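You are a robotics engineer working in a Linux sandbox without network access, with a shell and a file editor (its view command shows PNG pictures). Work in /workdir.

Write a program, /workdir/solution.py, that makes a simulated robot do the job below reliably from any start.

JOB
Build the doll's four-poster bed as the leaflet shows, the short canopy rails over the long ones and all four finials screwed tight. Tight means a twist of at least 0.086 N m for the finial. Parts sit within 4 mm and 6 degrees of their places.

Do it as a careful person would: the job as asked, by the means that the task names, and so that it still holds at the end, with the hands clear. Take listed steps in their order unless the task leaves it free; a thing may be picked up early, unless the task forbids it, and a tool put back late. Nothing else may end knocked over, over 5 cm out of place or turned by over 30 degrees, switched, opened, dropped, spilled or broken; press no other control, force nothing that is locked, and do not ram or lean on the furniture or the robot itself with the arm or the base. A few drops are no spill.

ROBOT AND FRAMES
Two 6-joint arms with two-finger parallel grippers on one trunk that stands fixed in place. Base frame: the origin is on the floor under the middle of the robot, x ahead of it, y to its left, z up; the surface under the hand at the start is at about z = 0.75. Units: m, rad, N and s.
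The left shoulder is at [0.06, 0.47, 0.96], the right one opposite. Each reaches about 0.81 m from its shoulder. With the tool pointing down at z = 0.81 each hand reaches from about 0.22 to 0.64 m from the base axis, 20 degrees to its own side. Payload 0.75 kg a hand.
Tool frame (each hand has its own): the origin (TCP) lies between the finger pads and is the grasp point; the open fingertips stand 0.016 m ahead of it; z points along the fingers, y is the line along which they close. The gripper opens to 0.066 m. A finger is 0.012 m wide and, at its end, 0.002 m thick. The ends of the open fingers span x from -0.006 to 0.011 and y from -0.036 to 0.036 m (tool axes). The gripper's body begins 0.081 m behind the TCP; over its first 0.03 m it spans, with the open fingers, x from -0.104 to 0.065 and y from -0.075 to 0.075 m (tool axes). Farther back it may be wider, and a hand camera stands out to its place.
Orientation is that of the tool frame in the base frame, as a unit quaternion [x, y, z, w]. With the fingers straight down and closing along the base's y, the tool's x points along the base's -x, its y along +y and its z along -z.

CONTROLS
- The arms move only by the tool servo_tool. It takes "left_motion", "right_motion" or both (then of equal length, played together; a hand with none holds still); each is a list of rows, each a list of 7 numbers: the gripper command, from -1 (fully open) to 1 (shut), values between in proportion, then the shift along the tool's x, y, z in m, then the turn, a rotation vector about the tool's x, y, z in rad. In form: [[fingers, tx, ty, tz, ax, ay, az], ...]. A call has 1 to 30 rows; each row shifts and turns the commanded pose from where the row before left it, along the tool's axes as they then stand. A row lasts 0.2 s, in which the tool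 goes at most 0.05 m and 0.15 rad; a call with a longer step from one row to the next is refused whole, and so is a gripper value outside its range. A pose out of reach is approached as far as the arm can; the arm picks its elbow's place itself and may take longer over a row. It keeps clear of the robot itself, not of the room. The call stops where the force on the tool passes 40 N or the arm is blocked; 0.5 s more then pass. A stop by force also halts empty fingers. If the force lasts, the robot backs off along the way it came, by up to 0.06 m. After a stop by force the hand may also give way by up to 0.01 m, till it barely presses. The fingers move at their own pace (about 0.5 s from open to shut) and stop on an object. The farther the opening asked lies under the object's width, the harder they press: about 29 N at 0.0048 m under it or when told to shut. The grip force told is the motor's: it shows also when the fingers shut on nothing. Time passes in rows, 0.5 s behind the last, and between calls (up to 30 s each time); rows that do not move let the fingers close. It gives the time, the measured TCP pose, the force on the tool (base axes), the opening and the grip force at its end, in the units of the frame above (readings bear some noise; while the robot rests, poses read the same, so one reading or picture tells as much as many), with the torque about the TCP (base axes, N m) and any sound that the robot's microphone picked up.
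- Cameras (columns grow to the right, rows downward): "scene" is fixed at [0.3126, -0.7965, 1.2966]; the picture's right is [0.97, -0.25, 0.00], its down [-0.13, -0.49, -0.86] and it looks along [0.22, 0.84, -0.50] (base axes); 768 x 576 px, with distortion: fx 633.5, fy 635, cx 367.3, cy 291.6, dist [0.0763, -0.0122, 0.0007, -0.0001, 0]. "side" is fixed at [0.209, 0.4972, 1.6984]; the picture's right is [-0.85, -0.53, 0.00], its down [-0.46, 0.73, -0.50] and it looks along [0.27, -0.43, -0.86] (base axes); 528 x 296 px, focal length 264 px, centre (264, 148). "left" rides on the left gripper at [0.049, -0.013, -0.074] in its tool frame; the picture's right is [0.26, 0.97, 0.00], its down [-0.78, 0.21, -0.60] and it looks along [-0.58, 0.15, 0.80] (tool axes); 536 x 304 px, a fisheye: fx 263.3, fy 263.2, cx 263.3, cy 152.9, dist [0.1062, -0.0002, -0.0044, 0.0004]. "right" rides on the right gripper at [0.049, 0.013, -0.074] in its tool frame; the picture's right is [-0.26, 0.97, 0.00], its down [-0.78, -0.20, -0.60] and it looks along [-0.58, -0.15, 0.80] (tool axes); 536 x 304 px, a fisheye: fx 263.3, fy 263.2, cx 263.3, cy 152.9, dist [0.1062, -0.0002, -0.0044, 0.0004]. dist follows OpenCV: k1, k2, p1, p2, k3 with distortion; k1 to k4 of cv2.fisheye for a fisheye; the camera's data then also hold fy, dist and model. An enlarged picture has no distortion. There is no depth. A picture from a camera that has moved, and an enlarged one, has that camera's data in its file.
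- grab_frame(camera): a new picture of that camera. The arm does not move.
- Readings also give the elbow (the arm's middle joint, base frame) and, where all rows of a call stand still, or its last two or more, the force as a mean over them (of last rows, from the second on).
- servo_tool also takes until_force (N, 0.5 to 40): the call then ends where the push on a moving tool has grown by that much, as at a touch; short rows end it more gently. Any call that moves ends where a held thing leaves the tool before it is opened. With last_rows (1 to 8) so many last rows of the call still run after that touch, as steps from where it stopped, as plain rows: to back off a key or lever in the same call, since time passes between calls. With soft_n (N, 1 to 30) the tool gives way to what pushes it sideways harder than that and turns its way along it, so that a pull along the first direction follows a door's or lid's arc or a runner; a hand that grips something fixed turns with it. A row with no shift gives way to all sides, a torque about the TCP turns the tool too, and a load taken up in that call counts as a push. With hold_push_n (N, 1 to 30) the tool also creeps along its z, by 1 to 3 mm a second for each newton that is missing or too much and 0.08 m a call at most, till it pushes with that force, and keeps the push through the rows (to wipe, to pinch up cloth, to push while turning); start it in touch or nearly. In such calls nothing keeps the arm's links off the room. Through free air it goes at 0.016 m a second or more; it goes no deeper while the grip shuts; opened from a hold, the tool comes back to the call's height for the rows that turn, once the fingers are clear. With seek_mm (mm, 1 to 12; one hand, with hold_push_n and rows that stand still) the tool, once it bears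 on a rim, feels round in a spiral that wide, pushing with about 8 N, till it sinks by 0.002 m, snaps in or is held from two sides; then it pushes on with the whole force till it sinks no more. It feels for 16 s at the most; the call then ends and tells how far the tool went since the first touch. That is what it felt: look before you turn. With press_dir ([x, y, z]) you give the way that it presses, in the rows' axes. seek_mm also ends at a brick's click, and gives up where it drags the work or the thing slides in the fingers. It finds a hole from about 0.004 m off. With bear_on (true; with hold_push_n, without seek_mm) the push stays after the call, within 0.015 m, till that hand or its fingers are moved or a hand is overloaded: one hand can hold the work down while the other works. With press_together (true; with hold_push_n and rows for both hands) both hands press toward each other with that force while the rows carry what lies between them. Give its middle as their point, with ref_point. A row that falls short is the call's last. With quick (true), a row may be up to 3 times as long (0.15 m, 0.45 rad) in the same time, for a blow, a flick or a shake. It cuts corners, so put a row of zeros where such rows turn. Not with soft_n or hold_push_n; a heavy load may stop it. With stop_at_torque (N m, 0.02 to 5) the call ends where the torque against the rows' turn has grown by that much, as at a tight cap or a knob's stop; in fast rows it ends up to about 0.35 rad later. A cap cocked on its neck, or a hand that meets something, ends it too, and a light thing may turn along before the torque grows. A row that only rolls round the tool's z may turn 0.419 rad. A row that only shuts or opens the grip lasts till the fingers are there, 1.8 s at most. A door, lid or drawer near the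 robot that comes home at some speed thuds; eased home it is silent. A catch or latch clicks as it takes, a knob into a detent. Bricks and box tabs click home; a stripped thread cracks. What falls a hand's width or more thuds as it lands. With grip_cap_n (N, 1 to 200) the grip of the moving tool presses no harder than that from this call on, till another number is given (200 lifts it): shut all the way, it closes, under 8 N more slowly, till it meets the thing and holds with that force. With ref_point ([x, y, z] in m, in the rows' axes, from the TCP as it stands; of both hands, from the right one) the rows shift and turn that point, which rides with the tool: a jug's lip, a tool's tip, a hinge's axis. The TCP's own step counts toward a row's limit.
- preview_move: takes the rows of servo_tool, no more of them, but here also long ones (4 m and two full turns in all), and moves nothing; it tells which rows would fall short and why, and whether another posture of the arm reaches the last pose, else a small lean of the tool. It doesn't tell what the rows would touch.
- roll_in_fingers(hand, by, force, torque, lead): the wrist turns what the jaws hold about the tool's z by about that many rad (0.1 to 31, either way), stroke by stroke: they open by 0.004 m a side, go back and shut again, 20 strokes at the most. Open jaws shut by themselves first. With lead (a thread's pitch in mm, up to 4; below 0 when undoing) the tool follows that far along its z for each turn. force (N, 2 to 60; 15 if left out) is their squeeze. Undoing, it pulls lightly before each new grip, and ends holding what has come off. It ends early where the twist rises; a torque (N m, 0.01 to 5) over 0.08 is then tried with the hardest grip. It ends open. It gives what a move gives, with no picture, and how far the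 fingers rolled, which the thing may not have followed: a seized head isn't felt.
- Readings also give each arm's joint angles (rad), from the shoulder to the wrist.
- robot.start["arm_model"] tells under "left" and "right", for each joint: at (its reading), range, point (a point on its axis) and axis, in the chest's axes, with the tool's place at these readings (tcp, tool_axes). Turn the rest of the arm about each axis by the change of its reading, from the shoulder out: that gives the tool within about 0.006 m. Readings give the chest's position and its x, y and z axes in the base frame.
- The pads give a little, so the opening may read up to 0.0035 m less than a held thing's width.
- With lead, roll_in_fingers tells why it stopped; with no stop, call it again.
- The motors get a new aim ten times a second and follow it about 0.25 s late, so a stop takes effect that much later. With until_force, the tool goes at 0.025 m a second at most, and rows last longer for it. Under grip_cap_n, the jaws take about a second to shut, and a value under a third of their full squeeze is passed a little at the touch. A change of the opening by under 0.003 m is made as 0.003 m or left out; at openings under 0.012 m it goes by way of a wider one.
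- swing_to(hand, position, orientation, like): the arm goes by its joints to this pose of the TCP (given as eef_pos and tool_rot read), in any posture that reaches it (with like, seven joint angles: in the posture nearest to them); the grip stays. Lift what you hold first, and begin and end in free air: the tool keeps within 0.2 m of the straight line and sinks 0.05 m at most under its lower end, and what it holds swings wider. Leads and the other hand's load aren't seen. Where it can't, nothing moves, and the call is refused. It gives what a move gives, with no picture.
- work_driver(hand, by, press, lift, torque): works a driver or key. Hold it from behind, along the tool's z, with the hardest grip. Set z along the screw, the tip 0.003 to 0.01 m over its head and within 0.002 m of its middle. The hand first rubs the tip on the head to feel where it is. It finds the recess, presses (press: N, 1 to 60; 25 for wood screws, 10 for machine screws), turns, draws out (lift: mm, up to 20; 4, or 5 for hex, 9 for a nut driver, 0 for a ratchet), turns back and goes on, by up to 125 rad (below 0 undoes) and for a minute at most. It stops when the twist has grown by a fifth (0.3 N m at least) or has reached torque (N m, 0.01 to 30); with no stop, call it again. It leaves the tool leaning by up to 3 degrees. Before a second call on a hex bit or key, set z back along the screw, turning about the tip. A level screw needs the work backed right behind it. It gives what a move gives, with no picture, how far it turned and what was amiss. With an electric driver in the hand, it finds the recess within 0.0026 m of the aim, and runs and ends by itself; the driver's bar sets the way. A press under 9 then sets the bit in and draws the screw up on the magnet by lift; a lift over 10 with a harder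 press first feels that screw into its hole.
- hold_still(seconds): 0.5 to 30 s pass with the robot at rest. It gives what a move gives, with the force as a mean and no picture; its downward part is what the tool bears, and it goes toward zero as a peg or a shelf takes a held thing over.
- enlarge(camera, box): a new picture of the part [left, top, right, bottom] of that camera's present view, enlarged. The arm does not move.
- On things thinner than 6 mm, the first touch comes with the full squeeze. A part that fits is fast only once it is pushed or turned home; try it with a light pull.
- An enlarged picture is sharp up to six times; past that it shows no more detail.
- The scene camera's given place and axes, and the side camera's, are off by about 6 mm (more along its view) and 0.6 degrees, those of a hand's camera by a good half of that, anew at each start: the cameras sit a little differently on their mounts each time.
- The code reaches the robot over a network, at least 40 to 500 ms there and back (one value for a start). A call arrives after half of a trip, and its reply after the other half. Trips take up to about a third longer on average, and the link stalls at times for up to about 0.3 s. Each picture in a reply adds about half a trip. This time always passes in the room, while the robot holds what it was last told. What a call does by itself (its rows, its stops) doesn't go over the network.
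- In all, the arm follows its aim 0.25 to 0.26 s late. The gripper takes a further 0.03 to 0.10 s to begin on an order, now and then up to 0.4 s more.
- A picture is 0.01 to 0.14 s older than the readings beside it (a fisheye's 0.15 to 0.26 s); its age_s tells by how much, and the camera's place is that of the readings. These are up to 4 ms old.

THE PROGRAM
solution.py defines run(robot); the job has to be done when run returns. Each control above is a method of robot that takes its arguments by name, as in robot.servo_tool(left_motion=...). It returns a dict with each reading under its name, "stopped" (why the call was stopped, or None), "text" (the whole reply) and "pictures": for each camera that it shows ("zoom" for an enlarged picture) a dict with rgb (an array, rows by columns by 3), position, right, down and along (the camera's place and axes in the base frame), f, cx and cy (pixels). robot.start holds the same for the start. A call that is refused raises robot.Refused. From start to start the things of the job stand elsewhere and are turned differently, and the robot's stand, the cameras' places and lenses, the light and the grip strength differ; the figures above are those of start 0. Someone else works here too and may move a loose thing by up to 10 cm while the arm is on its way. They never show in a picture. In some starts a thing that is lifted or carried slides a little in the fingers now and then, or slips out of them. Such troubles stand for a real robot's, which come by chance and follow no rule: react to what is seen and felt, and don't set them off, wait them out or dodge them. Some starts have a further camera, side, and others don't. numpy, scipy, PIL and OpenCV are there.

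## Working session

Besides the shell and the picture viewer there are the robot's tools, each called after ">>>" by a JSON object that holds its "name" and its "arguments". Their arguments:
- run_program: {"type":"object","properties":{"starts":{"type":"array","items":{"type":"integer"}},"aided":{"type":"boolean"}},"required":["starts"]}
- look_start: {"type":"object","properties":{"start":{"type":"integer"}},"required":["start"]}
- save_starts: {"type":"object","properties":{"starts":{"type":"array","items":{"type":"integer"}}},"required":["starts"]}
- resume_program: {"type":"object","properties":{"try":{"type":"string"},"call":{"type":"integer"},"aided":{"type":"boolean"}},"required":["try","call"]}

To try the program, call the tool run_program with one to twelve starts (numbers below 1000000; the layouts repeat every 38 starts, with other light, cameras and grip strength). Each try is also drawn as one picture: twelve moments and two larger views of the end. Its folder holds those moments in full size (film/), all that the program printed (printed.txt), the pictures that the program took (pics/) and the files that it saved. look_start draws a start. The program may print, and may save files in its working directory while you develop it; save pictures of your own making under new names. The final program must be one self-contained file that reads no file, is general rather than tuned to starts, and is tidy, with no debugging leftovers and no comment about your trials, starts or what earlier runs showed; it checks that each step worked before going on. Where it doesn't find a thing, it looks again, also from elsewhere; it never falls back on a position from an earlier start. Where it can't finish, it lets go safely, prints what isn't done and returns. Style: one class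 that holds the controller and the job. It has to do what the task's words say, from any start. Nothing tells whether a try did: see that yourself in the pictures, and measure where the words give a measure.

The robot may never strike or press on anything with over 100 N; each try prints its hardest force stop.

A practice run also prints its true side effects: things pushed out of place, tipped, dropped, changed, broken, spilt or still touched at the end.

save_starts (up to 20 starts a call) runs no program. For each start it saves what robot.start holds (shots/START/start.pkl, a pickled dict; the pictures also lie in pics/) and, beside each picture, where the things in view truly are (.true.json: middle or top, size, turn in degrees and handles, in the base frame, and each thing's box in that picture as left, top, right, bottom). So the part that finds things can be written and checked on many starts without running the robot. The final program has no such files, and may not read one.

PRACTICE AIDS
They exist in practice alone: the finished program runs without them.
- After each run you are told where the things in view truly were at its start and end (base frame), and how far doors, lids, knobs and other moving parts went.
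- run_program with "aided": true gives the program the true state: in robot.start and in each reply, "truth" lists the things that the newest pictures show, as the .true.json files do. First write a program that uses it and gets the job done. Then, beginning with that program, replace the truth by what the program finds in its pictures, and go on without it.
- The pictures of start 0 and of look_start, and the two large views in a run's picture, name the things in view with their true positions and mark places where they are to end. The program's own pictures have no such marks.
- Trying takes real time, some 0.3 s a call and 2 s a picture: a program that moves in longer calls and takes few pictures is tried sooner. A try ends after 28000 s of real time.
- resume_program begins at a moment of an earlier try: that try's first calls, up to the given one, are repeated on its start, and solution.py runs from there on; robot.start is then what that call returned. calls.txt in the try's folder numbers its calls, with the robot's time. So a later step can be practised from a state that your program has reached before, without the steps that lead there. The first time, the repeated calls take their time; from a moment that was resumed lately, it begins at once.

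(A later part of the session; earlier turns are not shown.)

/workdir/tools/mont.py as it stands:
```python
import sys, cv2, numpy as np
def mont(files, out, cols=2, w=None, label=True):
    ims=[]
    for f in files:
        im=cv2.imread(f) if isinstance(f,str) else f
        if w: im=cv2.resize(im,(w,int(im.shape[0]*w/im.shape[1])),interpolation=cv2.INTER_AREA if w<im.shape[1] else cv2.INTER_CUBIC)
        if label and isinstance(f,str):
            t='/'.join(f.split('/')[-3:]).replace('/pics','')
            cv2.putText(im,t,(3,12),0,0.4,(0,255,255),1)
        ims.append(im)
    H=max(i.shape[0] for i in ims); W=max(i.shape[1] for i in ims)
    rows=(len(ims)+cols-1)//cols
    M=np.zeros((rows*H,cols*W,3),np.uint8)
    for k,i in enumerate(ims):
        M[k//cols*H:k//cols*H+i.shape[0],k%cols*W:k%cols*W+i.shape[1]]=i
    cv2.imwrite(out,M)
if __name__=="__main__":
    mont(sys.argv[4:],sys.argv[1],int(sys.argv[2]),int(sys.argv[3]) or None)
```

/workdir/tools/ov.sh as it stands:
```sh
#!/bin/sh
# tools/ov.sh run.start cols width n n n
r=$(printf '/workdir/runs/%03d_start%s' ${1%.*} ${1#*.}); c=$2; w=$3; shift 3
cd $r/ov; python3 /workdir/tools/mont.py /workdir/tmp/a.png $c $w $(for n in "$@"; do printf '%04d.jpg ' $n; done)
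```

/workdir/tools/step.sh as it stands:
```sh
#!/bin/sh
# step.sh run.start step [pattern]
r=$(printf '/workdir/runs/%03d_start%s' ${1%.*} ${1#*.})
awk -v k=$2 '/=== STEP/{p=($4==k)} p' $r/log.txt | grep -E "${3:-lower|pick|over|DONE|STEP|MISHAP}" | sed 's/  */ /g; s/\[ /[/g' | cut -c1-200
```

```bash
cd /workdir && cat src/10_geom.py src/25_pictures.py
```

```text
import itertools
from types import SimpleNamespace as Record

import cv2
import numpy as np
from scipy.linalg import block_diag
from scipy.optimize import least_squares
from scipy.spatial import ConvexHull
from scipy.spatial.distance import cdist
from scipy.spatial.transform import Rotation

MM = 0.001
EX, EY, EZ = np.eye(3)


# ---------------------------------------------------------------- rigid motions

def unit(v):
    return v / np.maximum(np.linalg.norm(v, axis=-1, keepdims=True), 1e-12)


def rot(vector):
    """Rotation matrix of a rotation vector."""
    return cv2.Rodrigues(np.asarray(vector, float))[0]


def rotvec(R):
    """Rotation vector of a rotation matrix or pose."""
    v = np.array([R[2, 1] - R[1, 2], R[0, 2] - R[2, 0], R[1, 0] - R[0, 1]]) / 2
    sin, cos = np.linalg.norm(v), (R[0, 0] + R[1, 1] + R[2, 2] - 1) / 2
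    if cos < -0.99:
        return cv2.Rodrigues(np.ascontiguousarray(R[:3, :3]))[0].ravel()
    return v if sin < 1e-9 else v * np.arctan2(sin, cos) / sin


def pose(R=None, p=(0, 0, 0)):
    T = np.eye(4)
    T[:3, 3] = p
    if R is not None:
        T[:3, :3] = R
    return T


def shift(x, y, z):
    return pose(None, (x, y, z))


def turn(axis, angle):
    """Pose of a turn about an axis; many angles give many poses."""
    K = pose(skew(axis)) - np.diag([0, 0, 0, 1])
    angle = np.asarray(angle)[..., None, None]
    return np.eye(4) + np.sin(angle) * K + (1 - np.cos(angle)) * (K @ K)


def inv(T):
    result = np.zeros_like(T)
    result[..., :3, :3] = np.swapaxes(T[..., :3, :3], -1, -2)
    result[..., :3, 3:] = -result[..., :3, :3] @ T[..., :3, 3:]
    result[..., 3, 3] = 1
    return result


def apply(T, points):
    return np.asarray(points) @ np.swapaxes(T[..., :3, :3], -1, -2) + (T[:3, 3] if T.ndim == 2 else T[..., None, :3, 3])


def skew(v):
    return np.array([[0, -v[2], v[1]], [v[2], 0, -v[0]], [-v[1], v[0], 0]])


def nudge(step):
    """Pose of a small shift and turn."""
    return pose(rot(step[3:]), step[:3])


def twist(T):
    """The shift and turn that make up a pose."""
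    return np.r_[T[:3, 3], rotvec(T)]


def differ(a, b, far, angle):
    """Whether two poses lie farther apart than a distance or an angle."""
    return np.linalg.norm(twist(inv(a) @ b) / np.repeat((far, angle), 3)) > 1


def adjoint(T):
    """Carries a small shift and turn from the axes of T into the axes that T is given in."""
    R = T[:3, :3]
    return np.block([[R, skew(T[:3, 3]) @ R], [np.zeros((3, 3)), R]])


# ---------------------------------------------------------------- shapes (built in mm)

def solid(corners, material):
    """A convex piece, as its corners and its bounding planes."""
    corners = np.asarray(corners, float) * MM
    planes = np.unique(ConvexHull(corners).equations.round(7), axis=0)
    return Record(corners=corners, planes=planes, material=material)


def edge(a, b, normal_a, normal_b):
    """Samples of a sharp edge: point, tangent and the normals of its two faces."""
    a, b = np.asarray(a, float), np.asarray(b, float)
    count = max(1, int(np.linalg.norm(b - a) / 1.2))
    points = a + np.outer((np.arange(count) + 0.5) / count, b - a)
    return np.c_[points * MM, np.tile(np.r_[unit(b - a), normal_a, normal_b], (count, 1))]


def box(centre, size):
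    return np.array([np.subtract(centre, np.divide(size, 2)), np.add(centre, np.divide(size, 2))])


def slab(x, y, length, width, bottom, top):
    return box((x, y, (bottom + top) / 2), (length, width, top - bottom))


def carve(block, cut):
    """The boxes that remain of a box when another is cut out of it."""
    if np.any(np.minimum(block[1], cut[1]) <= np.maximum(block[0], cut[0])):
        return [block]
    rest, block = [], block.copy()
    for axis, side in itertools.product((2, 0, 1), (0, 1)):
        if block[0, axis] < cut[side, axis] < block[1, axis]:
            rest.append(block.copy())
            rest[-1][1 - side, axis] = block[side, axis] = cut[side, axis]
    return rest


def blocks(material, boxes, cuts=()):
    """A piece made of upright boxes, less the boxes cut out of them."""
    for cut in cuts:
        boxes = [rest for block in boxes for rest in carve(block, cut)]
    bounds = np.array(boxes)
    edges = []
    for axis in range(3):
        u, v = np.eye(3)[(axis + 1) % 3], np.eye(3)[(axis + 2) % 3]
        w, stops = np.eye(3)[axis], np.unique(bounds[:, :, axis].round(5))
        lines = {(round(b[i] @ u, 5), round(b[j] @ v, 5)) for b in boxes for i in (0, 1) for j in (0, 1)}
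        quarters = np.array([(1, 1), (1, -1), (-1, 1), (-1, -1)])
        for a, b in sorted(lines):
            foot = a * u + b * v
            probes = foot + np.outer((stops[1:] + stops[:-1]) / 2, w)[:, None] + 0.001 * quarters @ [u, v]
            probes = probes[:, :, None]
            filled = ((probes > bounds[:, 0]) & (probes < bounds[:, 1])).all(-1).any(-1)
            for pattern, run in itertools.groupby(range(len(filled)), lambda k: tuple(filled[k])):
                if sum(pattern) == 1:
                    run, (su, sv) = list(run), -quarters[np.argmax(pattern)]
                    edges.append(edge(foot + stops[run[0]] * w, foot + stops[run[-1] + 1] * w, su * u, sv * v))
    solids = [solid(list(itertools.product(*block.T)), material) for block in boxes]
    return Record(solids=solids, edges=edges, flanks=[])


def plate(material, contour, thickness, pieces=(slice(None),)):
    """A board: its contour runs anticlockwise in y and z and falls into convex pieces; its thickness lies along x."""
    ring, half = np.array([(0, y, z) for y, z in contour], float), EX * thickness / 2
    normals = unit(np.cross(np.roll(ring, -1, 0) - ring, EX))
    edges = [edge(a + side * half, b + side * half, normal, side * EX)
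             for a, b, normal in zip(ring, np.roll(ring, -1, 0), normals) for side in (1, -1)]
    edges += [edge(a - half, a + half, before, after)
              for a, before, after in zip(ring, np.roll(normals, 1, 0), normals)
              if before @ after < 0.8 and np.cross(before, after)[0] > 0]
    return Record(solids=[solid(np.r_[ring[k] + half, ring[k] - half], material) for k in pieces], edges=edges, flanks=[])


def circle(x, z, radius, normal_a, normal_b):
    """Samples of a round edge about an upright axis; its normals are given as (outward, upward)."""
    angle = np.linspace(0, 2 * np.pi, max(24, int(5 * radius)), endpoint=False)
    out = np.c_[np.cos(angle), np.sin(angle), 0 * angle]
    return np.c_[(out * radius + (x, 0, z)) * MM, np.cross(EZ, out),
                 out * normal_a[0] + EZ * normal_a[1], out * normal_b[0] + EZ * normal_b[1]]


def turned(material, profile, rims=()):
    """A piece turned about z from (height, radius) pairs; rims are the pairs that show as edges."""
    profile = np.array(profile, float)
    angle = np.linspace(0, 2 * np.pi, 12, endpoint=False)
    rings = [np.c_[radius * np.cos(angle), radius * np.sin(angle), z + 0 * angle] for z, radius in profile]
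    tapers = np.diff(profile[:, 1]) / np.diff(profile[:, 0])
    necks = [0, *np.flatnonzero(np.diff(tapers) > 0) + 1, len(tapers)]
    normals, flanks = [(0, -1), *unit(np.c_[np.ones(len(tapers)), -tapers]), (0, 1)], []
    for a, b, taper in zip(profile, profile[1:], tapers):
        count = max(1, int((b - a)[0] / 1.2))
        flanks.append(np.c_[(a + np.outer((np.arange(count) + 0.5) / count, b - a)) * MM, np.full(count, taper)])
    return Record(solids=[solid(np.vstack(rings[a:b + 1]), material) for a, b in zip(necks, necks[1:])], flanks=flanks,
                  edges=[circle(0, *profile[k], normals[:-1][k], normals[1:][k]) for k in rims])


def shape(*pieces, marks=(), rounding=0.0):
    """Joins pieces, and further edges, into the model of one thing."""
    solids = [s for piece in pieces for s in piece.solids]
    edges = [e for piece in pieces for e in piece.edges] + list(marks)
    flanks = [f for piece in pieces for f in piece.flanks]
    lines = np.repeat(np.arange(len(edges) + 2 * len(flanks)), [len(e) for e in edges + flanks + flanks])
    edges, flanks = np.vstack(edges), np.vstack(flanks + [np.zeros((0, 3))])
    corners = np.vstack([s.corners for s in solids])
    return Record(
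        bounds=np.array([corners.min(0), corners.max(0)]), middle=(corners.min(0) + corners.max(0)) / 2,
        planes=np.vstack([s.planes for s in solids]).astype(np.float32),
        firsts=np.cumsum([0] + [len(s.planes) for s in solids[:-1]]),
        materials=np.array([s.material for s in solids]), boxes=np.array([len(s.planes) == 6 for s in solids]),
        balls=np.r_[edges[::6, :4] * (1, 1, 1, 0), np.pad(flanks[::4, :2], ((0, 0), (2, 0)))],
        corners=corners, edges=edges, flanks=flanks, lines=lines, rounding=rounding * MM)


def outline(model, eye):
    """Points, tangents and line numbers of the edges and silhouettes that face an eye (model's axes)."""
    point, tangent, normal_a, normal_b = np.hsplit(model.edges, 4)
    sight, outward = unit(eye - point), normal_a + normal_b
    facing = np.array([(sight * normal_a).sum(1), (sight * normal_b).sum(1)])
    sideways = unit(np.cross(sight, tangent))
    sideways *= np.sign((sideways * outward).sum(1, keepdims=True))
    seen_at = np.where(facing.min(0)[:, None] > 0, unit(outward), sideways)
    flatness = (normal_a * normal_b).sum(1)
    points, tangents = [point + (np.abs(flatness[:, None]) < 0.1) * model.rounding * (seen_at - outward)], [tangent]
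    keep = [np.where((flatness > 0.7) & (flatness < 0.999), facing.prod(0) < 0, facing.max(0) > 0.05)]
    z, radius, slope = model.flanks.T
    cos = (radius + slope * (eye[2] - z)) / max(np.hypot(eye[0], eye[1]), 1e-9)
    for side in (1, -1):
        angle = np.arctan2(eye[1], eye[0]) + side * np.arccos(np.clip(cos, -1, 1))
        out = np.c_[np.cos(angle), np.sin(angle), 0 * angle]
        points.append(out * radius[:, None] + np.outer(z, EZ))
        tangents.append(unit(out * slope[:, None] + EZ))
        keep.append(np.abs(cos) < 0.98)
    keep = np.concatenate(keep)
    return np.vstack(points)[keep], np.vstack(tangents)[keep], model.lines[keep]


def batches(chosen, size=4000):
    """The numbers of the chosen entries, a batch at a time."""
    numbers = np.flatnonzero(chosen)
    return [numbers[first:first + size] for first in range(0, len(numbers), size)]


def trace(model, eye, rays):
    """How far along each ray (in its own lengths) the model is first hit, and the material there."""
    depth, material = np.full(len(rays), np.inf), np.zeros(len(rays), int)
    steps = (model.bounds[:, None] - eye) / np.where(rays == 0, 1e-12, rays)
    for near in batches(np.maximum(steps.min(0).max(1), 0) < steps.max(0).min(1)):
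        normals = model.planes[:, :3]
        rate = normals @ rays[near].T.astype(np.float32) + np.float32(1e-12)
        at = -(normals @ eye + model.planes[:, 3]).astype(np.float32)[:, None] / rate
        enter = np.maximum.reduceat(np.where(rate < 0, at, 0), model.firsts)
        leave = np.minimum.reduceat(np.where(rate > 0, at, 1e9), model.firsts)
        enter[enter >= leave] = np.inf
        depth[near], material[near] = enter.min(0), model.materials[enter.argmin(0)]
    return depth, material


def distance(model, points, within=0.06):
    """About how far points lie outside the model (below zero inside it)."""
    result = np.linalg.norm(np.maximum(0, np.maximum(model.bounds[0] - points, points - model.bounds[1])), axis=1)
    for near in batches(result < within):
        height = model.planes[:, :3] @ points[near].T.astype(np.float32) + model.planes[:, 3:]
        beyond = np.maximum.reduceat(height, model.firsts)
        diagonal = np.sqrt(np.add.reduceat(np.maximum(height, 0) ** 2, model.firsts))
        exact = np.where(model.boxes[:, None] & (beyond > 0), diagonal, beyond).min(0)
        result[near] = np.where(result[near] > 0, np.maximum(exact, result[near]), exact)
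    return result


# ---------------------------------------------------------------- pictures

TONE_AXES = np.array([(1, -1, 0), (0, 0.6, -0.6), (0.1, 0.1, 0.1)], np.float32)
COLOURS = np.array([(205, 182, 152), (130, 80, 60), (240, 212, 155), (122, 132, 132), (160, 125, 50)])
TONES = np.log(COLOURS + 12) @ TONE_AXES.T
CREDIBLE, SURE = 0.5, 0.6


def fisheye(lens, rays):
    """Pixels of a fisheye picture that rays (x/z, y/z) fall on."""
    radius = np.linalg.norm(rays, axis=1, keepdims=True) + 1e-9
    angle = np.arctan(radius)
    bent = angle * np.polyval([*lens['dist'][::-1], 1], angle ** 2)
    return rays / radius * bent * lens['f'] + (lens['cx'], lens['cy'])


def project(view, points):
    return points[..., :2] / np.maximum(points[..., 2:], MM) * view.f + view.centre


def sight_rays(view, pixels):
    return np.c_[(pixels - view.centre) / view.f, np.ones(len(pixels))]


def ray_grid(view):
    """The sight rays of every fourth pixel."""
    rows, columns = np.mgrid[1.5:view.size[1]:4, 1.5:view.size[0]:4]
    return unit(sight_rays(view, np.c_[columns.ravel(), rows.ravel()])).reshape(*rows.shape, 3).astype(np.float32)


def ball_depths(view, balls):
    """How far off the nearest ball (camera's axes) is, at every fourth pixel."""
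    grid, reach = ray_grid(view), np.linalg.norm(balls[:, :3], axis=1)
    rays = grid.reshape(-1, 3)
    depth = np.full(len(rays), 9, np.float32)
    for k in np.argsort(-reach):
        if balls[k, 2] > balls[k, 3]:
            depth[rays @ balls[k, :3].astype(np.float32) > np.sqrt(reach[k] ** 2 - balls[k, 3] ** 2)] = reach[k]
    return cv2.erode(depth.reshape(grid.shape[:2]), np.ones((3, 3)))


def slopes(view, level):
    """The change of tone across and down a picture that is halved in size so many times."""
    if level not in view.slopes:
        tones = view.tones
        for _ in range(level):
            tones = cv2.pyrDown(tones)
        both = np.dstack([cv2.Sobel(tones, -1, 1, 0, scale=0.35), cv2.Sobel(tones, -1, 0, 1, scale=0.35)])
        fingers = (view.arm_depth < 0.11).astype(np.float32)
        both[cv2.resize(fingers, tones.shape[1::-1], interpolation=cv2.INTER_AREA) > 0.1] = 0
        both[[0, -1]] = both[:, [0, -1]] = 0
        view.slopes[level] = both
    return view.slopes[level]


def blank(view, level, pixels):
    """Wipes the edges round some pixels out of a picture's slopes."""
    field = slopes(view, level)
    for row, column in np.unique(np.rint(pixels[:, ::-1] / 2 ** level).astype(int), axis=0):
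        field[row - 1:row + 2, column - 1:column + 2] = 0


def sample(field, pixels):
    """A field's values at many placings of a set of marks, mark by mark."""
    height, width = field.shape[:2]
    at = np.clip(np.rint(pixels), 0, (width - 1, height - 1)).astype(np.int32)
    return field.reshape(height * width, -1).take((at[..., 1] * width + at[..., 0]).T, axis=0)


def evidence(view, marks, pixels, level):
    """How well the picture bears out each of many placings (pixels) of a set of edge marks."""
    found = sample(slopes(view, level), pixels / 2 ** level)
    expected = marks.contrast / ((marks.contrast ** 2).sum(1, keepdims=True) + 1e-9)
    across, along = (np.kron(way[:, :, None], np.eye(3)) for way in (marks.normal, marks.tangent))
    change = found @ np.dstack([across, along, across @ expected[:, :, None]]).astype(np.float32)
    energy = change[..., :6] ** 2 @ np.repeat(np.eye(2, dtype=np.float32), 3, 0)
    edged = (energy[..., 0] - energy[..., 1]) / (energy[..., 0] + energy[..., 1] + 0.003)
    return (0.5 * edged + np.clip(change[..., 6], -0.4, 0.7)).mean(0)


def coarse_step(sights, doubt, random):
    """The likeliest shift and turn of a thing within its doubt, from pairs of a picture and the thing's marks in it."""
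    root, flow = np.linalg.cholesky(doubt + 1e-14 * np.eye(6)), np.concatenate([marks.flow for _, marks in sights])
    _, reach, ways = np.linalg.svd((flow @ root).reshape(-1, 6) / np.sqrt(len(flow)), full_matrices=False)
    root, best, scale = root @ ways.T, np.zeros((1, 6)), 1.4 * reach[0]
    while scale > 0.7:
        sizes = np.minimum(1.4 if len(best) == 1 else 0.7, scale / reach) * (reach > 0.2 * scale)
        count = 800 if len(best) == 1 else 360
        tries = np.r_[best, np.resize(best, (count, 6)) + random.standard_normal((count, 6)) * sizes]
        level, cost = int(np.clip(np.log2(scale / 1.1), 0, 4)), 0.004 * (tries ** 2).sum(1)
        for view, marks in sights:
            pixels = marks.pixel + (tries @ (marks.flow @ root).reshape(-1, 6).T).reshape(len(tries), -1, 2)
            cost -= evidence(view, marks, pixels, level) * len(marks.flow) / len(flow)
        best = tries[np.argsort(cost)[:8]]
        scale *= 0.4 if count == 800 else 0.7
    return root @ best[0]


def edge_peaks(view, marks, span=7):
    """Offsets along each mark's normal and the strength of the edges that lie there."""
    offsets = np.arange(-span - 2, span + 3)
    line = marks.pixel[:, None] + marks.normal[:, None] * offsets[:, None]
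    colours = np.mean([cv2.remap(view.image, (line + side * marks.tangent[:, None]).astype(np.float32), None,
                                 cv2.INTER_LINEAR, borderMode=cv2.BORDER_REPLICATE) for side in (-2, 0, 2)], 0)
    change = np.linalg.norm(colours[:, 2:] - colours[:, :-2], axis=2)
    before, here, after = change[:, :-2], change[:, 1:-1], change[:, 2:]
    between = np.clip(0.5 * (before - after) / np.minimum(before - 2 * here + after, -1e-6), -1, 1)
    return offsets[2:-2] + between, here * ((here >= before) & (here > after) & (here > 5))


def fine_step(view, marks, doubt, start, slack):
    """Fits marks, which lie at a first step from a thing's believed pose, to the nearest edges."""
    offsets, strength = edge_peaks(view, marks)
    each = np.arange(len(offsets))
    rates = np.c_[np.einsum('ij,ijk->ik', marks.normal, marks.flow), marks.outward * marks.scale]
    tolerance = np.hypot(0.7, 0.3 * MM * marks.scale)
    _, line, counts = np.unique(marks.line, return_inverse=True, return_counts=True)
    trust = 1 / (0.4 ** 2 + counts[line] * (0.15 ** 2 + (0.12 * MM * marks.scale) ** 2))
    prior = np.linalg.inv(block_diag(doubt + 1e-14 * np.eye(6), (0.25 * MM) ** 2))
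    step = start = np.r_[start, 0]
    for width in np.geomspace(slack, 1, 8):
        expected = rates @ (step - start)
        near = np.exp(-0.5 * ((offsets - expected[:, None]) / (width * tolerance[:, None])) ** 2)
        chosen = (np.sqrt(strength) * near).argmax(1)
        miss = np.where(strength[each, chosen] > 0, (offsets[each, chosen] - expected) / tolerance, 99)
        weight = trust * np.minimum(1, strength[each, chosen] / 20) / (1 + (miss / (0.9 * width)) ** 2) ** 2
        information = (rates.T * weight) @ rates
        pull = (rates.T * weight) @ (offsets[each, chosen] + rates @ start)
        step = np.linalg.solve(information + prior, pull)
    swell = information[:6, 6] / (information[6, 6] + prior[6, 6])
    matched = (np.abs(miss) < 1) * np.sqrt(strength[each, chosen] / np.maximum(strength.max(1), 12))
    return Record(step=step[:6], information=information[:6, :6] - np.outer(swell, information[6, :6]),
                  pull=pull[:6] - swell * pull[6], surprise=np.sqrt(step @ prior @ step), marks=marks, matched=matched,
                  quality=np.average(matched, weights=0.4 + marks.contrast.any(1)))


def subset(marks, chosen):
    return Record(**{name: values[chosen] for name, values in vars(marks).items()})


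def thinned(marks, count):
    return subset(marks, np.unique(np.linspace(0, len(marks.pixel) - 1, count).astype(int)))
```

```bash
cd /workdir && cat src/30_belief.py src/40_seeing.py
```

```text
class BedBuilder:
    """Controls both arms and builds the bed.

    All poses hang in one tree (arms, cameras, trays, parts) and share one covariance, so that each
    picture corrects the arms' own errors as well as the places of the things that it shows.
    """

    def __init__(self, robot):
        self.robot = robot
        self.random = np.random.default_rng(0)
        self.nodes, self.things, self.covariance = [], [], np.zeros((0, 0))
        self.arms = [self.add_arm('left', 1), self.add_arm('right', -1)]
        self.frame, *self.trays = self.bases = [self.add_thing(sort, None, pose(), 0) for sort in [FRAME] + TRAYS]
        for tray in self.trays:
            for sort, place in tray.kind.contents:
                self.add_thing(sort, tray, place, (1, 1, 0.5, 10, 10, 10))
        self.finials = [self.add_thing(FINIAL, None, pose(), 0) for _ in CORNERS]
        self.keep_outs = [self.add_node(None, pose(), 0, kind=ROBOT_STAND),
                          self.add_node(self.trays[2], shift(-0.306, 0.062, 0), 0, kind=LEAFLET)]
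        self.hidden, self.tight, self.shunned, self.surveyed, self.checked = [], [], [], False, False
        self.read(robot.start)

    # ------------------------------------------------------------ what is believed

    def add_node(self, parent, place, doubt, **more):
        """A pose in its parent's axes; doubts are given in mm and mrad."""
        number = len(self.nodes)
        node = Record(number=number, parent=parent, place=place, screws=np.eye(6),
                      states=slice(6 * number, 6 * number + 6), **more)
        self.covariance = block_diag(self.covariance, np.diag((np.ones(6) * doubt / 1000) ** 2))
        self.nodes.append(node)
        return node

    def add_arm(self, name, side):
        shoulder = SHOULDER * (1, side, 1)
        base = self.add_node(None, shift(*shoulder), (6, 6, 1.5, 7, 7, 1))
        joints = self.add_node(base, pose(), (18, 10, 8, 50, 30, 35))
        tool = self.add_node(joints, pose(), 0)
        camera = self.add_node(tool, CAMERA_MOUNTS[name], (3.5, 3, 5, 5, 5, 4))
        lens = {key: self.robot.start['pictures'][name][key] for key in ('f', 'cx', 'cy', 'dist')}
        lens['size'] = self.robot.start['pictures'][name]['rgb'].shape[1::-1]
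        return Record(name=name, side=side, shoulder=shoulder, signs=np.array([-side, 1, 1, -side, 1, -side]),
                      base=base, joints=joints, tool=tool, camera=camera, lens=lens,
                      offsets=np.zeros(6), q=np.zeros(6), aim=None, opening=WIDEST, grip=WIDEST, load=None)

    def add_thing(self, sort, parent, place, doubt):
        self.things.append(self.add_node(parent, place, doubt, kind=sort))
        return self.things[-1]

    def other(self, arm):
        return self.arms[arm is self.arms[0]]

    def where(self, node):
        return pose() if node is None else self.where(node.parent) @ node.place

    def family(self, thing):
        return [thing] + [other for other in self.things if other.parent is thing]

    def sensitivity(self, node):
        """How a node's pose in the base frame changes with all the states."""
        if node is None:
            return np.zeros((6, len(self.covariance)))
        rates = self.sensitivity(node.parent)
        rates[:, node.states] = adjoint(self.where(node)) @ node.screws
        return rates

    def relation(self, node, reference):
        """How a node's pose against another changes with all the states, in the node's own axes."""
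        return adjoint(inv(self.where(node))) @ (self.sensitivity(node) - self.sensitivity(reference))

    def attach(self, node, parent):
        change = np.eye(len(self.covariance))
        change[node.states] = self.relation(node, parent)
        self.covariance = change @ self.covariance @ change.T
        node.place, node.parent = inv(self.where(parent)) @ self.where(node), parent

    def looseness(self, node, doubt, about=None):
        """The covariance of a node that may have moved about a pose (else about its middle, in base axes)."""
        if about is None:
            about = shift(*apply(self.where(node), node.kind.model.middle))
        root = adjoint(inv(self.where(node)) @ about) * np.divide(doubt, 1000)
        return root @ root.T

    def loosen(self, node, doubt, about=None):
        self.covariance[node.states, node.states] += self.looseness(node, doubt, about)

    def reset(self, node, parent, place, doubt):
        node.parent, node.place = parent, place
        self.covariance[node.states] = self.covariance[:, node.states] = 0
        self.covariance[node.states, node.states] = np.diag((np.ones(6) * doubt / 1000) ** 2)

    def learn(self, rates, information, pull):
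        """Takes in a measurement of one relation, given in information form."""
        shared = self.covariance @ rates.T
        gain = shared @ np.linalg.inv(np.eye(6) + information @ rates @ shared)
        change = gain @ pull
        self.covariance -= gain @ information @ shared.T
        self.covariance = (self.covariance + self.covariance.T) / 2 + np.diag((0.06 * change) ** 2)
        for node in self.nodes:
            node.place = node.place @ nudge(change[node.states])
        for arm in self.arms:
            arm.offsets = arm.offsets + change[arm.joints.states]
            self.pose_joints(arm)

    def assume(self, node, reference, place, doubt, about=pose()):
        """Takes in that a node has a place against another, to within a doubt about a pose on the node."""
        information = np.diag((1000 / np.array(doubt)) ** 2)
        miss = twist(inv(self.where(node) @ about) @ self.where(reference) @ place @ about)
        self.learn(adjoint(inv(about)) @ self.relation(node, reference), information, information @ miss)

    def snapshot(self):
        return self.covariance.copy(), [node.place for node in self.nodes], [arm.offsets for arm in self.arms]

    def restore(self, snapshot):
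        covariance, places, offsets = snapshot
        self.covariance = covariance.copy()
        for node, place in zip(self.nodes, places):
            node.place = place
        for arm, arm.offsets in zip(self.arms, offsets):
            self.pose_joints(arm)

    @staticmethod
    def pose_joints(arm):
        arm.joints.place, arm.joints.screws = links(arm.q + arm.offsets)[-1], screws(arm.q + arm.offsets)

    def read(self, reply):
        """Takes in the readings of a reply; the tool's pose refines the coarser joint angles."""
        for arm in self.arms:
            q = np.delete(reply[f'{arm.name}_joint angles'], 2) * arm.signs
            tool = pose(Rotation.from_quat(reply[f'{arm.name}_tool_rot']).as_matrix(),
                        reply[f'{arm.name}_eef_pos'] - arm.shoulder)
            rates, miss = screws(q) / READING_NOISE[:, None], twist(inv(links(q)[-1]) @ tool) / READING_NOISE
            q += np.linalg.solve(rates.T @ rates + np.eye(6) / 0.0006 ** 2, rates.T @ miss)
            fresh = min(1, np.abs(q - arm.q).max() / 0.1)
            if fresh > 0.02:
                kept = np.sqrt(1 - fresh)
                self.covariance[arm.tool.states] *= kept
                self.covariance[:, arm.tool.states] *= kept
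                self.covariance[arm.tool.states, arm.tool.states] += fresh * np.diag(np.repeat([0.2e-3, 1.3e-3], 3) ** 2)
                arm.tool.place = nudge(kept * twist(arm.tool.place))
            arm.q, arm.opening = q, reply[f'{arm.name}_opening']
            if arm.aim is None:
                arm.aim = q + RESTING_LEAD
            self.pose_joints(arm)
        return reply

    # ------------------------------------------------------------ seeing

    def photograph(self, arm, points):
        """An enlarged picture from a hand's camera that takes in some points."""
        local = apply(inv(self.where(arm.camera)), points)
        rays = np.clip(local[:, :2] / np.maximum(local[:, 2:], 0.02), (-1.1, -1.3), (1.1, 0.8))
        middle = np.clip((rays.min(0) + rays.max(0)) / 2, (-0.7, -0.58), (0.7, 0.58))
        half = max(1.15 * np.abs(rays - middle).max(), 0.06 / max(np.median(local[:, 2]), 0.06), 0.18)
        ends = np.clip(fisheye(arm.lens, middle + [(-half, 0), (half, 0)]), 3, np.subtract(arm.lens['size'], 3))
        box = [int(v) for v in np.r_[ends.min(0) - 2, ends.max(0) + 3]]
        return self.develop(arm, self.robot.enlarge(camera=arm.name, box=box)['pictures']['zoom'])

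    def develop(self, arm, picture):
        axes = Rotation.from_matrix(np.transpose([picture[key] for key in ('right', 'down', 'along')])).as_matrix()
        mount = inv(links(arm.q)[-1]) @ pose(axes, picture['position'] - arm.shoulder)
        image = cv2.GaussianBlur(picture['rgb'].astype(np.float32), (0, 0), 0.7)
        view = Record(camera=arm.camera, lens=inv(CAMERA_MOUNTS[arm.name]) @ mount, f=picture['f'], image=image,
                      centre=np.array([picture['cx'], picture['cy']]) - 0.5, size=np.array(image.shape[1::-1]),
                      tones=cv2.transform(np.log(image + 12), TONE_AXES), slopes={})
        balls = np.vstack([self.balls(each, each.q, each.opening) for each in self.arms])
        view.arm_depth = ball_depths(view, moved(inv(self.eye(view)), balls))
        return view

    def eye(self, view):
        return self.where(view.camera) @ view.lens

    def cast(self, origin, rays, things):
        """How far along each ray a thing is first hit, its material and its number."""
        depth, material, owner = np.full(len(rays), np.inf), np.zeros(len(rays), int), np.full(len(rays), -1)
        for thing in things:
            back = inv(self.where(thing))
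            hit, stuff = trace(thing.kind.model, apply(back, origin), rays @ back[:3, :3].T)
            nearer = hit < depth
            depth[nearer], material[nearer], owner[nearer] = hit[nearer], stuff[nearer], thing.number
        return depth, material, owner

    def marks(self, view, group, spacing, alone=False):
        """Where the edges of some things should show, and how they flow as the first of them moves."""
        eye, root, found = self.eye(view), self.where(group[0]), []
        for thing in group:
            T = inv(eye) @ self.where(thing)
            points, tangents, lines = outline(thing.kind.model, inv(T)[:3, 3])
            found.append((apply(T, points), tangents @ T[:3, :3].T, lines + 1000 * thing.number))
        point, tangent, line = map(np.concatenate, zip(*found))
        pixel = project(view, point)
        marks = Record(point=point, pixel=pixel, line=line, tangent=unit(project(view, point + 1e-4 * tangent) - pixel))
        keep = np.zeros(len(line), bool)
        cell = np.clip(pixel // spacing, -400, 400).astype(int)
        keep[np.unique(line * 10 ** 6 + cell @ (1000, 1), return_index=True)[1]] = True
        if not alone:
            at = np.clip(pixel, 0, view.size - 4).astype(int) // 4
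            keep &= (point[:, 2] > 0.02) & ((pixel > 4) & (pixel < view.size - 5)).all(1)
            keep &= view.arm_depth[at[:, 1], at[:, 0]] > np.linalg.norm(point, axis=1)
        marks = subset(marks, keep)
        marks.normal, depth = marks.tangent[:, ::-1] * (-1, 1), marks.point[:, 2]
        marks.scale = view.f / depth
        aside = marks.normal * (1.5 + 0.4 * MM * marks.scale)[:, None]
        rays = sight_rays(view, np.r_[marks.pixel, marks.pixel - aside, marks.pixel + aside]) @ eye[:3, :3].T
        hit, material, owner = (a.reshape(3, -1) for a in self.cast(eye[:3, 3], rays, group if alone else self.things))
        own = owner == marks.line // 1000
        marks.contrast, marks.outward = TONES[material[2]] - TONES[material[1]], own[1] * 1.0 - own[2]
        T = inv(eye) @ root
        shifts = np.dstack([np.tile(np.eye(2), (len(depth), 1, 1)), -marks.point[:, :2] / depth[:, None]])
        shifts = shifts * marks.scale[:, None, None] @ T[:3, :3]
        marks.flow = np.dstack([shifts, np.cross(apply(inv(T), marks.point)[:, None], shifts)])
        return subset(marks, (hit[0] > depth - 2 * MM) & (own | (hit > depth - 4 * MM)).all(0))

    def match(self, view, thing, doubt, whole=False):
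        """Fits a thing's shape to a picture, within a doubt; nothing is believed yet."""
        home, fit = thing.place, None
        marks = self.marks(view, self.family(thing), 9)
        if len(marks.pixel) >= 8:
            step = coarse_step([(view, thinned(marks, 160))], doubt, self.random)
            if np.abs(marks.flow @ step).mean() > 8:
                thing.place = home @ nudge(step)
                marks = self.marks(view, self.family(thing), 9)
                if len(marks.pixel) >= 8:
                    further = coarse_step([(view, thinned(marks, 160))], doubt / 9, self.random)
                    step = twist(nudge(step) @ nudge(further))
            for slack in (2.5, 1.5):
                thing.place = home @ nudge(step)
                marks = self.marks(view, self.family(thing) if whole else [thing], 5)
                fit = fine_step(view, marks, doubt, step, slack) if len(marks.pixel) >= 12 else None
                step = fit.step if fit else step
        thing.place = home
        return fit

    def observe(self, view, thing):
        """Corrects the beliefs by how a thing shows in a picture, if it fits well enough; gives the fit."""
        rates = self.relation(thing, view.camera)
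        fit = self.match(view, thing, rates @ self.covariance @ rates.T)
        if fit and fit.quality > CREDIBLE:
            self.learn(rates, fit.information, fit.pull)
        return fit

    def agreement(self, views, things, least=12):
        """How well some pictures bear out the believed poses of some things, from 0 to 1; None if out of sight."""
        doubt = self.looseness(things[0], (0.1, 0.1, 0.1, 1, 1, 1))
        fits = [fine_step(view, marks, doubt, np.zeros(6), 1)
                for view in views if len((marks := self.marks(view, things, 5)).pixel) >= least]
        return np.average([fit.quality for fit in fits], weights=[len(fit.matched) for fit in fits]) if fits else None

    def track(self, views, thing):
        """Fits a thing in pictures of one moment, also if it has strayed; gives the agreement."""
        before, outcomes = self.snapshot(), []
        for share, first in [(0, 0)] + list(itertools.product((0.06, 1), range(len(views)))):
            self.restore(before)
            self.suspect(thing, share)
            fits = [fit for view in views[first:] + views[:first] if (fit := self.observe(view, thing))]
            quality, surprise = self.agreement(views, [thing]), max([fit.surprise for fit in fits], default=0)
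            if quality is None and not share:
                return None
            merit = (quality or 0) - 0.05 * np.sqrt(share) - 0.002 * surprise ** 2
            outcomes.append((merit, quality or 0, self.snapshot()))
            if merit > 0.76 + 0.04 * bool(share) and surprise < 3.3:
                break
        merit, quality, after = max(outcomes, key=lambda outcome: outcome[0])
        if merit < SURE:
            merit, quality, after = outcomes[0]
        self.restore(after if quality > CREDIBLE else before)
        return quality

    def refit(self, views, part, guess):
        """The pose near a guess that pictures from several sides bear out best, and how well in its weakest direction."""
        part.place, size = guess, np.ptp(part.kind.model.bounds, axis=0)
        turns = np.minimum(0.02 / np.hypot(np.roll(size, 1), np.roll(size, 2)), 0.4)
        for share in (1, 0.25, 0.03):
            doubt = share * self.looseness(part, (10, 10, 10, *turns * 1000), part.place @ shift(*part.kind.model.middle))
            sights = [(view, thinned(marks, 90)) for view in views if len((marks := self.marks(view, [part], 6)).pixel) >= 8]
            part.place = part.place @ nudge(coarse_step(sights, doubt, self.random)) if sights else part.place
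        borne, wanted, doubt = np.zeros(3), np.full(3, 1e-6), self.looseness(part, (0.7, 0.7, 0.7, 5, 5, 5))
        for view in views:
            marks = self.marks(view, [part], 4)
            if len(marks.pixel) >= 12:
                weights = (np.einsum('ij,ijk->ik', marks.normal, marks.flow[..., :3]) / marks.scale[:, None]) ** 2
                borne += fine_step(view, marks, doubt, np.zeros(6), 1.5).matched @ weights
                wanted += weights.sum(0) + 1
        return Record(place=part.place, proof=(borne / wanted).min() * (self.crowding(part) < 3 * MM))

    def crowding(self, part, lift=0):
        """How deep a part, if raised a little, would lie inside another thing; the trays have slots for all but finials."""
        balls = np.r_[part.kind.model.balls[:, :3], [part.kind.model.middle]]
        balls = np.pad(apply(shift(0, 0, lift) @ self.where(part), balls), ((0, 0), (0, 1)))
        return -self.room(balls, [part] + self.trays * (part.kind is not FINIAL) + self.keep_outs)

    def corners(self, thing):
        return apply(self.where(thing), list(itertools.product(*thing.kind.model.bounds.T)))

    def ground(self, points, things):
        """The height of the table, or of the things on it, under some points."""
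        above = np.r_[points[:, :2].mean(0), TABLE + 20]
        depth = self.cast(above, np.c_[points[:, :2], np.full(len(points), TABLE)] - above, things)[0]
        return TABLE + 20 * (1 - np.minimum(depth, 1))

    def novelty(self, view, material):
        """How likely every fourth pixel shows a material that no known thing accounts for."""
        eye, grid = self.eye(view), ray_grid(view)
        known = self.cast(eye[:3, 3], grid.reshape(-1, 3) @ eye[:3, :3].T, self.things)[1] == material
        tones = cv2.resize(view.tones, grid.shape[1::-1], interpolation=cv2.INTER_AREA).reshape(-1, 3)
        usual, plain = self.random.normal(TONES[material], (0.07, 0.07, 0.15), (100, 3)), view.arm_depth.ravel() > 1
        like, unlike = (np.exp(-cdist(tones, self.random.choice(samples, 300), 'sqeuclidean') / 0.05 ** 2).mean(1)
                        for samples in (np.r_[usual, tones[known & plain]], tones[~known | ~plain]))
        return (like / (like + unlike + 0.002) * ~known).reshape(grid.shape[:2])

    def candidates(self, view, thing, middle, within, count=8):
        """The poses at rest, within an area of the table, where a picture looks most like a thing."""
        sort, group, eye, home = thing.kind, self.family(thing), self.eye(view), (thing.parent, thing.place)
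        radius = np.linalg.norm(np.ptp(sort.model.bounds, axis=0)) / 2
        scale = view.f / np.linalg.norm(eye[:3, 3] - (*middle, TABLE))
        level = int(np.clip(np.round(np.log2(scale * sort.grain)), 0, 4))
        pitch = 1.4 * 2 ** level / scale
        x, y = np.broadcast_to(within, 2)
        spots = np.mgrid[-x:x:pitch, -y:y:pitch].reshape(2, -1).T + middle
        supports = [other for other in self.things if other not in group and len(sort.grips) and not self.holder(other)]
        spots = np.c_[spots, self.ground(spots, supports)]
        seen = project(view, apply(inv(eye), spots))
        spots, found = spots[((seen > 0) & (seen < view.size)).all(1)], []
        if not len(spots):
            return []
        centre = spots.mean(0)
        moves = ((spots - centre) @ eye[:3, :3]).astype(np.float32)
        if supports:
            blank(view, level, self.marks(view, supports, 2 ** level).pixel)
            thing.parent, thing.place = None, pose()
            novel = self.novelty(view, sort.model.materials[0])
        for rest in sort.rests:
            full = 2 * np.pi / (len(sort.alike) if rest[2, 2] > 0.99 else 1)
            for yaw in -np.arange(0, full, min(0.5, 2.5 * pitch / radius)):
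                thing.parent, thing.place = None, shift(*centre) @ turn(EZ, yaw) @ rest
                marks = thinned(self.marks(view, group, 4, alone=True), int(np.clip(radius / MM, 30, 90)))
                pixels = project(view, marks.point.astype(np.float32) + moves[:, None])
                score = evidence(view, marks, pixels, level)
                if supports:
                    score += sample(novel, (0.7 * pixels + 0.3 * pixels.mean(1, keepdims=True) - 1.5) / 4).mean((0, 2))
                for _ in range(count):
                    k = score.argmax()
                    found.append((score[k], shift(*spots[k]) @ turn(EZ, yaw) @ rest))
                    score[np.linalg.norm(spots - spots[k], axis=1) < 0.018] = -1
        (thing.parent, thing.place), view.slopes, best = home, {}, []
        for _, place in sorted(found, key=lambda entry: -entry[0]):
            if len(best) < count and all(np.abs(apply(place - T, sort.model.corners)).max() > 0.007 + 0.15 * radius for T in best):
                best.append(place)
        return best

    def glints(self, view):
        """Places on the table where a picture shows brass of a finial's size that belongs to no known thing."""
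        tone, eye = cv2.GaussianBlur(view.tones[..., 1], (0, 0), 1.2), self.eye(view)
        brass = (tone > np.median(tone[::4, ::4][view.arm_depth > 1]) + 0.2).astype(np.uint8)
        for patch in cv2.findContours(brass, cv2.RETR_EXTERNAL, cv2.CHAIN_APPROX_SIMPLE)[0]:
            cv2.fillConvexPoly(brass, cv2.convexHull(patch), 1)
        thickness = cv2.distanceTransform(brass, cv2.DIST_L2, 5)
        known = [apply(self.where(thing), thing.kind.model.bounds[1] * EZ - 0.012 * EZ)
                 for thing in self.things if thing.kind is POST or thing.kind is FINIAL]
        spots = []
        for _ in range(20):
            _, radius, _, pixel = cv2.minMaxLoc(thickness)
            cv2.circle(thickness, pixel, int(1.7 * radius), 0, -1)
            ray = unit(eye[:3, :3] @ sight_rays(view, np.array([pixel]))[0])
            away = (TABLE + 0.016 - eye[2, 3]) / min(ray[2], -0.01)
            if (away < 0.75 and 0.0045 < radius * away * (ray @ eye[:3, 2]) / view.f < 0.02
                    and self.cast(eye[:3, 3], ray[None], self.keep_outs)[0] > away
                    and np.linalg.norm(np.cross(known + spots - eye[:3, 3], ray), axis=1).min() > 0.015):
                spots.append(eye[:3, 3] + away * ray)
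        return spots

    def holder(self, thing):
        return next((arm for arm in self.arms if arm.load is thing), None)

    def viewpoints(self, arm, target, distances, rises, clear=0.025):
        """Joint angles, in free air, from which the hand's camera sees a point over its fingertips."""
        count = 2500
        aims = (shift(*target) @ turn(EZ, self.random.uniform(-np.pi, np.pi, count))
                @ turn(EY, np.pi / 2 + np.radians(self.random.uniform(*rises, count)))
                @ turn(EZ, self.random.uniform(-np.pi, np.pi, count)))
        aims[:, :3, 3] -= aims[:, :3, 2] * self.random.uniform(*distances, (count, 1))
        q = self.reach(arm, aims @ turn(EX, -0.42) @ inv(arm.camera.place))
        chosen = np.flatnonzero(self.within_range(q) & (q[:, 4] > 0.35))[:250]
        chosen = chosen[self.clearance(arm, q[chosen], WIDEST) > clear]
        return q[chosen], aims[chosen, :3, 3]
```

```bash
cd /workdir && grep -vE 'trk |see |REJ|refit' runs/032_start88/log.txt | grep -E 'FOUND|LOSE|MISHAP|notfound|LOST' | cut -c1-200; echo; grep -lE 'is not where it was' runs/0{25,26,27,28,29,30,31,32}_*/log.txt | while read f; do echo $f; grep -E -A30 'is not where it was' $f | grep -E 'MISHAP|LOSE|FOUND' | head -4| cut -c1-160; done; cat tools/drops.sh
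```

```text
#72 FOUND finial 26 [ 354.3 -368.9  771. ] up [  0.9  -1.  100. ]
#76 FOUND finial 27 [ 354.2 -424.6  769.9] up [-15.    6.   98.7]
#80 FOUND finial 28 [ 353.8 -313.   770.3] up [-15.4  12.7  98. ]
#87 FOUND finial 29 [ 354.  -257.2  770.8] up [ -1.   -0.8 100. ]
#806    LOST finial 27 q0.30 r806:72/0.30 h3 [0. 0. 0. 0. 0. 0.] 0.30 0.30 0.30
#806 MISHAP RuntimeError('the finial is not where it was') install/install/fetch/pick/pick
#816    LOST finial 27 q0.43 r816:71/0.43 h3 [ 0. -0.  0.  0.  0.  0.] 0.43 0.49 0.51
#1141    LOST post 24 q0.44 l1141:70/0.44 h3 [0. 0. 0. 0. 0. 0.] 0.44 0.46 0.51
#1141    LOST post 24 q0.44 l1141:70/0.44 h3 [-0.  0.  0.  0.  0.  0.] 0.44 0.48 0.57
#1147    LOST post 24 q0.46 l1147:66/0.46 h3 [0. 0. 0. 0. 0. 0.] 0.46 0.55 0.63

runs/029_start55/log.txt
#784 MISHAP RuntimeError('the finial is not where it was') install/install/fetch/pick/pick
runs/031_start82/log.txt
#834 MISHAP RuntimeError('the finial is not where it was') install/install/fetch/pick/pick
runs/032_start88/log.txt
#806 MISHAP RuntimeError('the finial is not where it was') install/install/fetch/pick/pick
#!/bin/sh
# drops.sh run [start]
for r in $(printf '/workdir/runs/%03d_start%s' $1 "${2:-*}"); do for d in $r; do echo "-- $d"; grep -E "INJECTED|FOUND [^f]|FOUND foot|MISHAP R.*[^d]'\)|MISHAP [^R]|GONE|GIVEUP|SHOVE|truth" $d/log.txt | grep -v injected | sed 's/  */ /g; s/\[ /[/g; s/RuntimeError//' | cut -c1-140; done; donegrep: runs/025_*/log.txt: No such file or directory
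grep: runs/026_*/log.txt: No such file or directory
grep: runs/027_*/log.txt: No such file or directory
grep: runs/028_*/log.txt: No such file or directory
```

```bash
cd /workdir && tools/step.sh 32.88 17 'finial 27' | cut -c1-200 | head; grep -E 'finial 27' runs/032_start88/log.txt | head -30 | cut -c1-200;  tools/ov.sh 32.88 4 400 75 76 806 816 817 820 821 822; cat tools/off.py; cat tools/tr.py
```

```text
#806 LOST finial 27 q0.30 r806:72/0.30 h3 [0. 0. 0. 0. 0. 0.] 0.30 0.30 0.30
#820 trk finial 27 q0.64 r820:69/0.64 h3 [0.7 -0.8 0.2 -0.2 -3.2 -1.3] 0.62 0.64 0.67
#825 trk finial 27 q0.74 r825:32/0.74 h3 [4.4 -4. -5.9 -68.3 9.6 8.4] 0.20 0.20 0.74
#827 trk finial 27 q0.58 r827:36/0.58 h3 [0.4 -0.3 -1.3 1.6 5.7 0.9] 0.58 0.53 0.54
#830 trk finial 27 q0.74 l829:17/0.82 r830:40/0.71 h5 [-5.1 3.9 7.5 -10.3 -19.5 -4.7] 0.36 0.74 0.34 0.74 0.37
#833 trk finial 27 q0.83 l832:27/0.95 r833:43/0.75 h1 [-0.3 0.3 0.6 -9.9 -16.2 -1.2]
#837 trk finial 27 q0.92 l836:22/0.90 r837:42/0.94 h4 [0.6 0.1 0.6 25.6 -84.6 -5.5] 0.56 0.70 0.76 0.92
#840 trk finial 27 q0.91 l839:15/0.93 r840:45/0.90 h1 [-0. 0.1 0.2 7.1 5.2 0.2]
#845 trk finial 27 q0.96 l844:79/0.98 r845:70/0.94 h1 [-0.8 0. 0.6 3.2 -14.9 -0.1]
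#76    see r finial 27 n74 q0.81 s1.2 [ 0.1  0.3  0.  -1.1 -3.3  0. ]
#76 FOUND finial 27 [ 354.2 -424.6  769.9] up [-15.    6.   98.7]
#806    LOST finial 27 q0.30 r806:72/0.30 h3 [0. 0. 0. 0. 0. 0.] 0.30 0.30 0.30
#816    LOST finial 27 q0.43 r816:71/0.43 h3 [ 0. -0.  0.  0.  0.  0.] 0.43 0.49 0.51
#818    trk finial 27 q0.78 r818:74/0.78 h1 [-0.4 -0.4 -0.2  1.2 -5.8 -0.3]
#820    trk finial 27 q0.64 r820:69/0.64 h3 [ 0.7 -0.8  0.2 -0.2 -3.2 -1.3] 0.62 0.64 0.67
#825    trk finial 27 q0.74 r825:32/0.74 h3 [  4.4  -4.   -5.9 -68.3   9.6   8.4] 0.20 0.20 0.74
#827    trk finial 27 q0.58 r827:36/0.58 h3 [ 0.4 -0.3 -1.3  1.6  5.7  0.9] 0.58 0.53 0.54
#830    trk finial 27 q0.74 l829:17/0.82 r830:40/0.71 h5 [ -5.1   3.9   7.5 -10.3 -19.5  -4.7] 0.36 0.74 0.34 0.74 0.37
#833    trk finial 27 q0.83 l832:27/0.95 r833:43/0.75 h1 [ -0.3   0.3   0.6  -9.9 -16.2  -1.2]
#837    trk finial 27 q0.92 l836:22/0.90 r837:42/0.94 h4 [  0.6   0.1   0.6  25.6 -84.6  -5.5] 0.56 0.70 0.76 0.92
#840    trk finial 27 q0.91 l839:15/0.93 r840:45/0.90 h1 [-0.   0.1  0.2  7.1  5.2  0.2]
#845    trk finial 27 q0.96 l844:79/0.98 r845:70/0.94 h1 [ -0.8   0.    0.6   3.2 -14.9  -0.1]
#958    trk finial 27 q0.97 r958:73/0.97 h2 [-1.1 -1.1  0.  -5.   4.6 -0.1] 0.98 0.97
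#966    trk finial 27 q0.98 r966:76/0.98 h1 [ 0.2 -0.3  0.   0.8  0.4  0. ]
#972    trk finial 27 q0.96 r972:73/0.96 h1 [-1.2  0.3 -0.   0.2 -0.2  0. ]
#978    trk finial 27 q0.99 r978:76/0.99 h1 [-0.3  0.2 -0.   0.4 -0.1  0. ]
#984    trk finial 27 q0.98 r984:74/0.98 h1 [-0.5 -0.2  0.   0.3 -0.7  0. ]
#992    trk finial 27 q0.98 r992:74/0.98 h1 [ 0.9 -0.2  0.   0.4 -0.2  0. ]
#998    trk finial 27 q0.95 r998:76/0.95 h1 [ 0.6  0.1 -0.   0.5  0.6  0. ]
#1006    trk finial 27 q0.96 r1006:72/0.96 h1 [-0.6 -0.   0.   0.4 -0.5  0. ]
#1011    trk finial 27 q0.98 r1011:73/0.98 h1 [ 0.2 -0.1  0.   0.4 -0.1  0. ]
#1031    trk finial 27 q0.97 r1031:74/0.97 h1 [-0.  -0.   0.   0.5 -0.7  0. ]
#1038    trk finial 27 q0.98 r1038:74/0.98 h1 [-0.1 -0.1  0.   0.4 -0.3  0. ]
#1210    trk finial 27 q0.63 r1210:30/0.63 h3 [-0.1 -0.2 -0.3  0.3  0.2  0. ] 0.63 0.52 0.50
import os,sys,glob
os.environ['OMP_NUM_THREADS']='1'
sys.path.insert(0,'/workdir/tools')
from lib import *
os.makedirs('/workdir/tmp/off',exist_ok=True); os.chdir('/workdir/tmp/off')
def rundir(r): return glob.glob('/workdir/runs/%03d_start%s'%tuple([int(r.split('.')[0]),r.split('.')[1]]))[0]
def shots(r): return [int(f[-8:-4]) for f in sorted(glob.glob(rundir(r)+'/st/v*.pkl'))]
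def load(r,n,state=None):
    "state just before picture n (or another state, with the arms of that picture)"
    d=Dev(None,rundir(r)+'/st/v%04d.pkl'%n); name,pic=d.shot
    if pic['rgb'].ndim<3: pic['rgb']=cv2.imdecode(pic['rgb'],1)
    if state:
        e=Dev(None,rundir(r)+'/st/%s.pkl'%state)
        for a,b in zip(e.arms,d.arms): a.q,a.opening=b.q,b.opening; e.reset(a.tool,a.joints,pose(),np.repeat([.2,1.3],3)); e.pose_joints(a)
        d=e
    d.robot.n=n; arm=d.arms[name=='right']
    return d,d.develop(arm,pic)
def mont(files,cols=3,w=620,out='/workdir/tmp/a.png'): os.system('python3 /workdir/tools/mont.py %s %d %d %s'%(out,cols,w,' '.join(f if isinstance(f,str) else 'ov/%04d.jpg'%f for f in files)))
def replies(r):
    f=open(rundir(r)+'/replies.pkl','rb'); out={}
    while 1:
        try: e=pickle.load(f); out[e[0]]=e[1:]
        except Exception: return out
def extra(rep): return [l for l in rep['text'].split('\n') if not l.startswith(('left','right','chest','clock'))]
# tr.py run.start from to name... : truth changes and arm readings
import sys; sys.path.insert(0,'/workdir/tools')
from off import *
R=replies(sys.argv[1]); last={}; names=sys.argv[4:]
for n in range(int(sys.argv[2]),int(sys.argv[3])+1):
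    name,k,r=R[n]
    if name=='servo_tool':
        a='left' if 'left_motion' in k else 'right'
        if 'arm' in names: print(n,a[0],np.array(r[a+'_eef_pos'])*1e3,np.round(r[a+'_contact_force']),r[a+'_opening'],len(k[a+'_motion']),(np.delete(r[a+'_joint angles'],2)*100).astype(int))
    else:
        now={(t[0],tuple((np.array(t[1])*1e3).round().astype(int).tolist()),int(t[2]),t[3]) for t in r['truth'] if any(x in t[0] for x in names)}
        new=[t for t in now if t not in last or last[t]<n-12]; last.update({t:n for t in now})
        if new: print(n,*new)[ WARN:0@0.013] global loadsave.cpp:275 findDecoder imread_('0075.jpg'): can't open/read file: check file path/integrity
Traceback (most recent call last):
  File "/workdir/tools/mont.py", line 18, in <module>
    mont(sys.argv[4:],sys.argv[1],int(sys.argv[2]),int(sys.argv[3]) or None)
    ~~~~^^^^^^^^^^^^^^^^^^^^^^^^^^^^^^^^^^^^^^^^^^^^^^^^^^^^^^^^^^^^^^^^^^^^
  File "/workdir/tools/mont.py", line 6, in mont
    if w: im=cv2.resize(im,(w,int(im.shape[0]*w/im.shape[1])),interpolation=cv2.INTER_AREA if w<im.shape[1] else cv2.INTER_CUBIC)
                                  ^^^^^^^^
AttributeError: 'NoneType' object has no attribute 'shape'
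```

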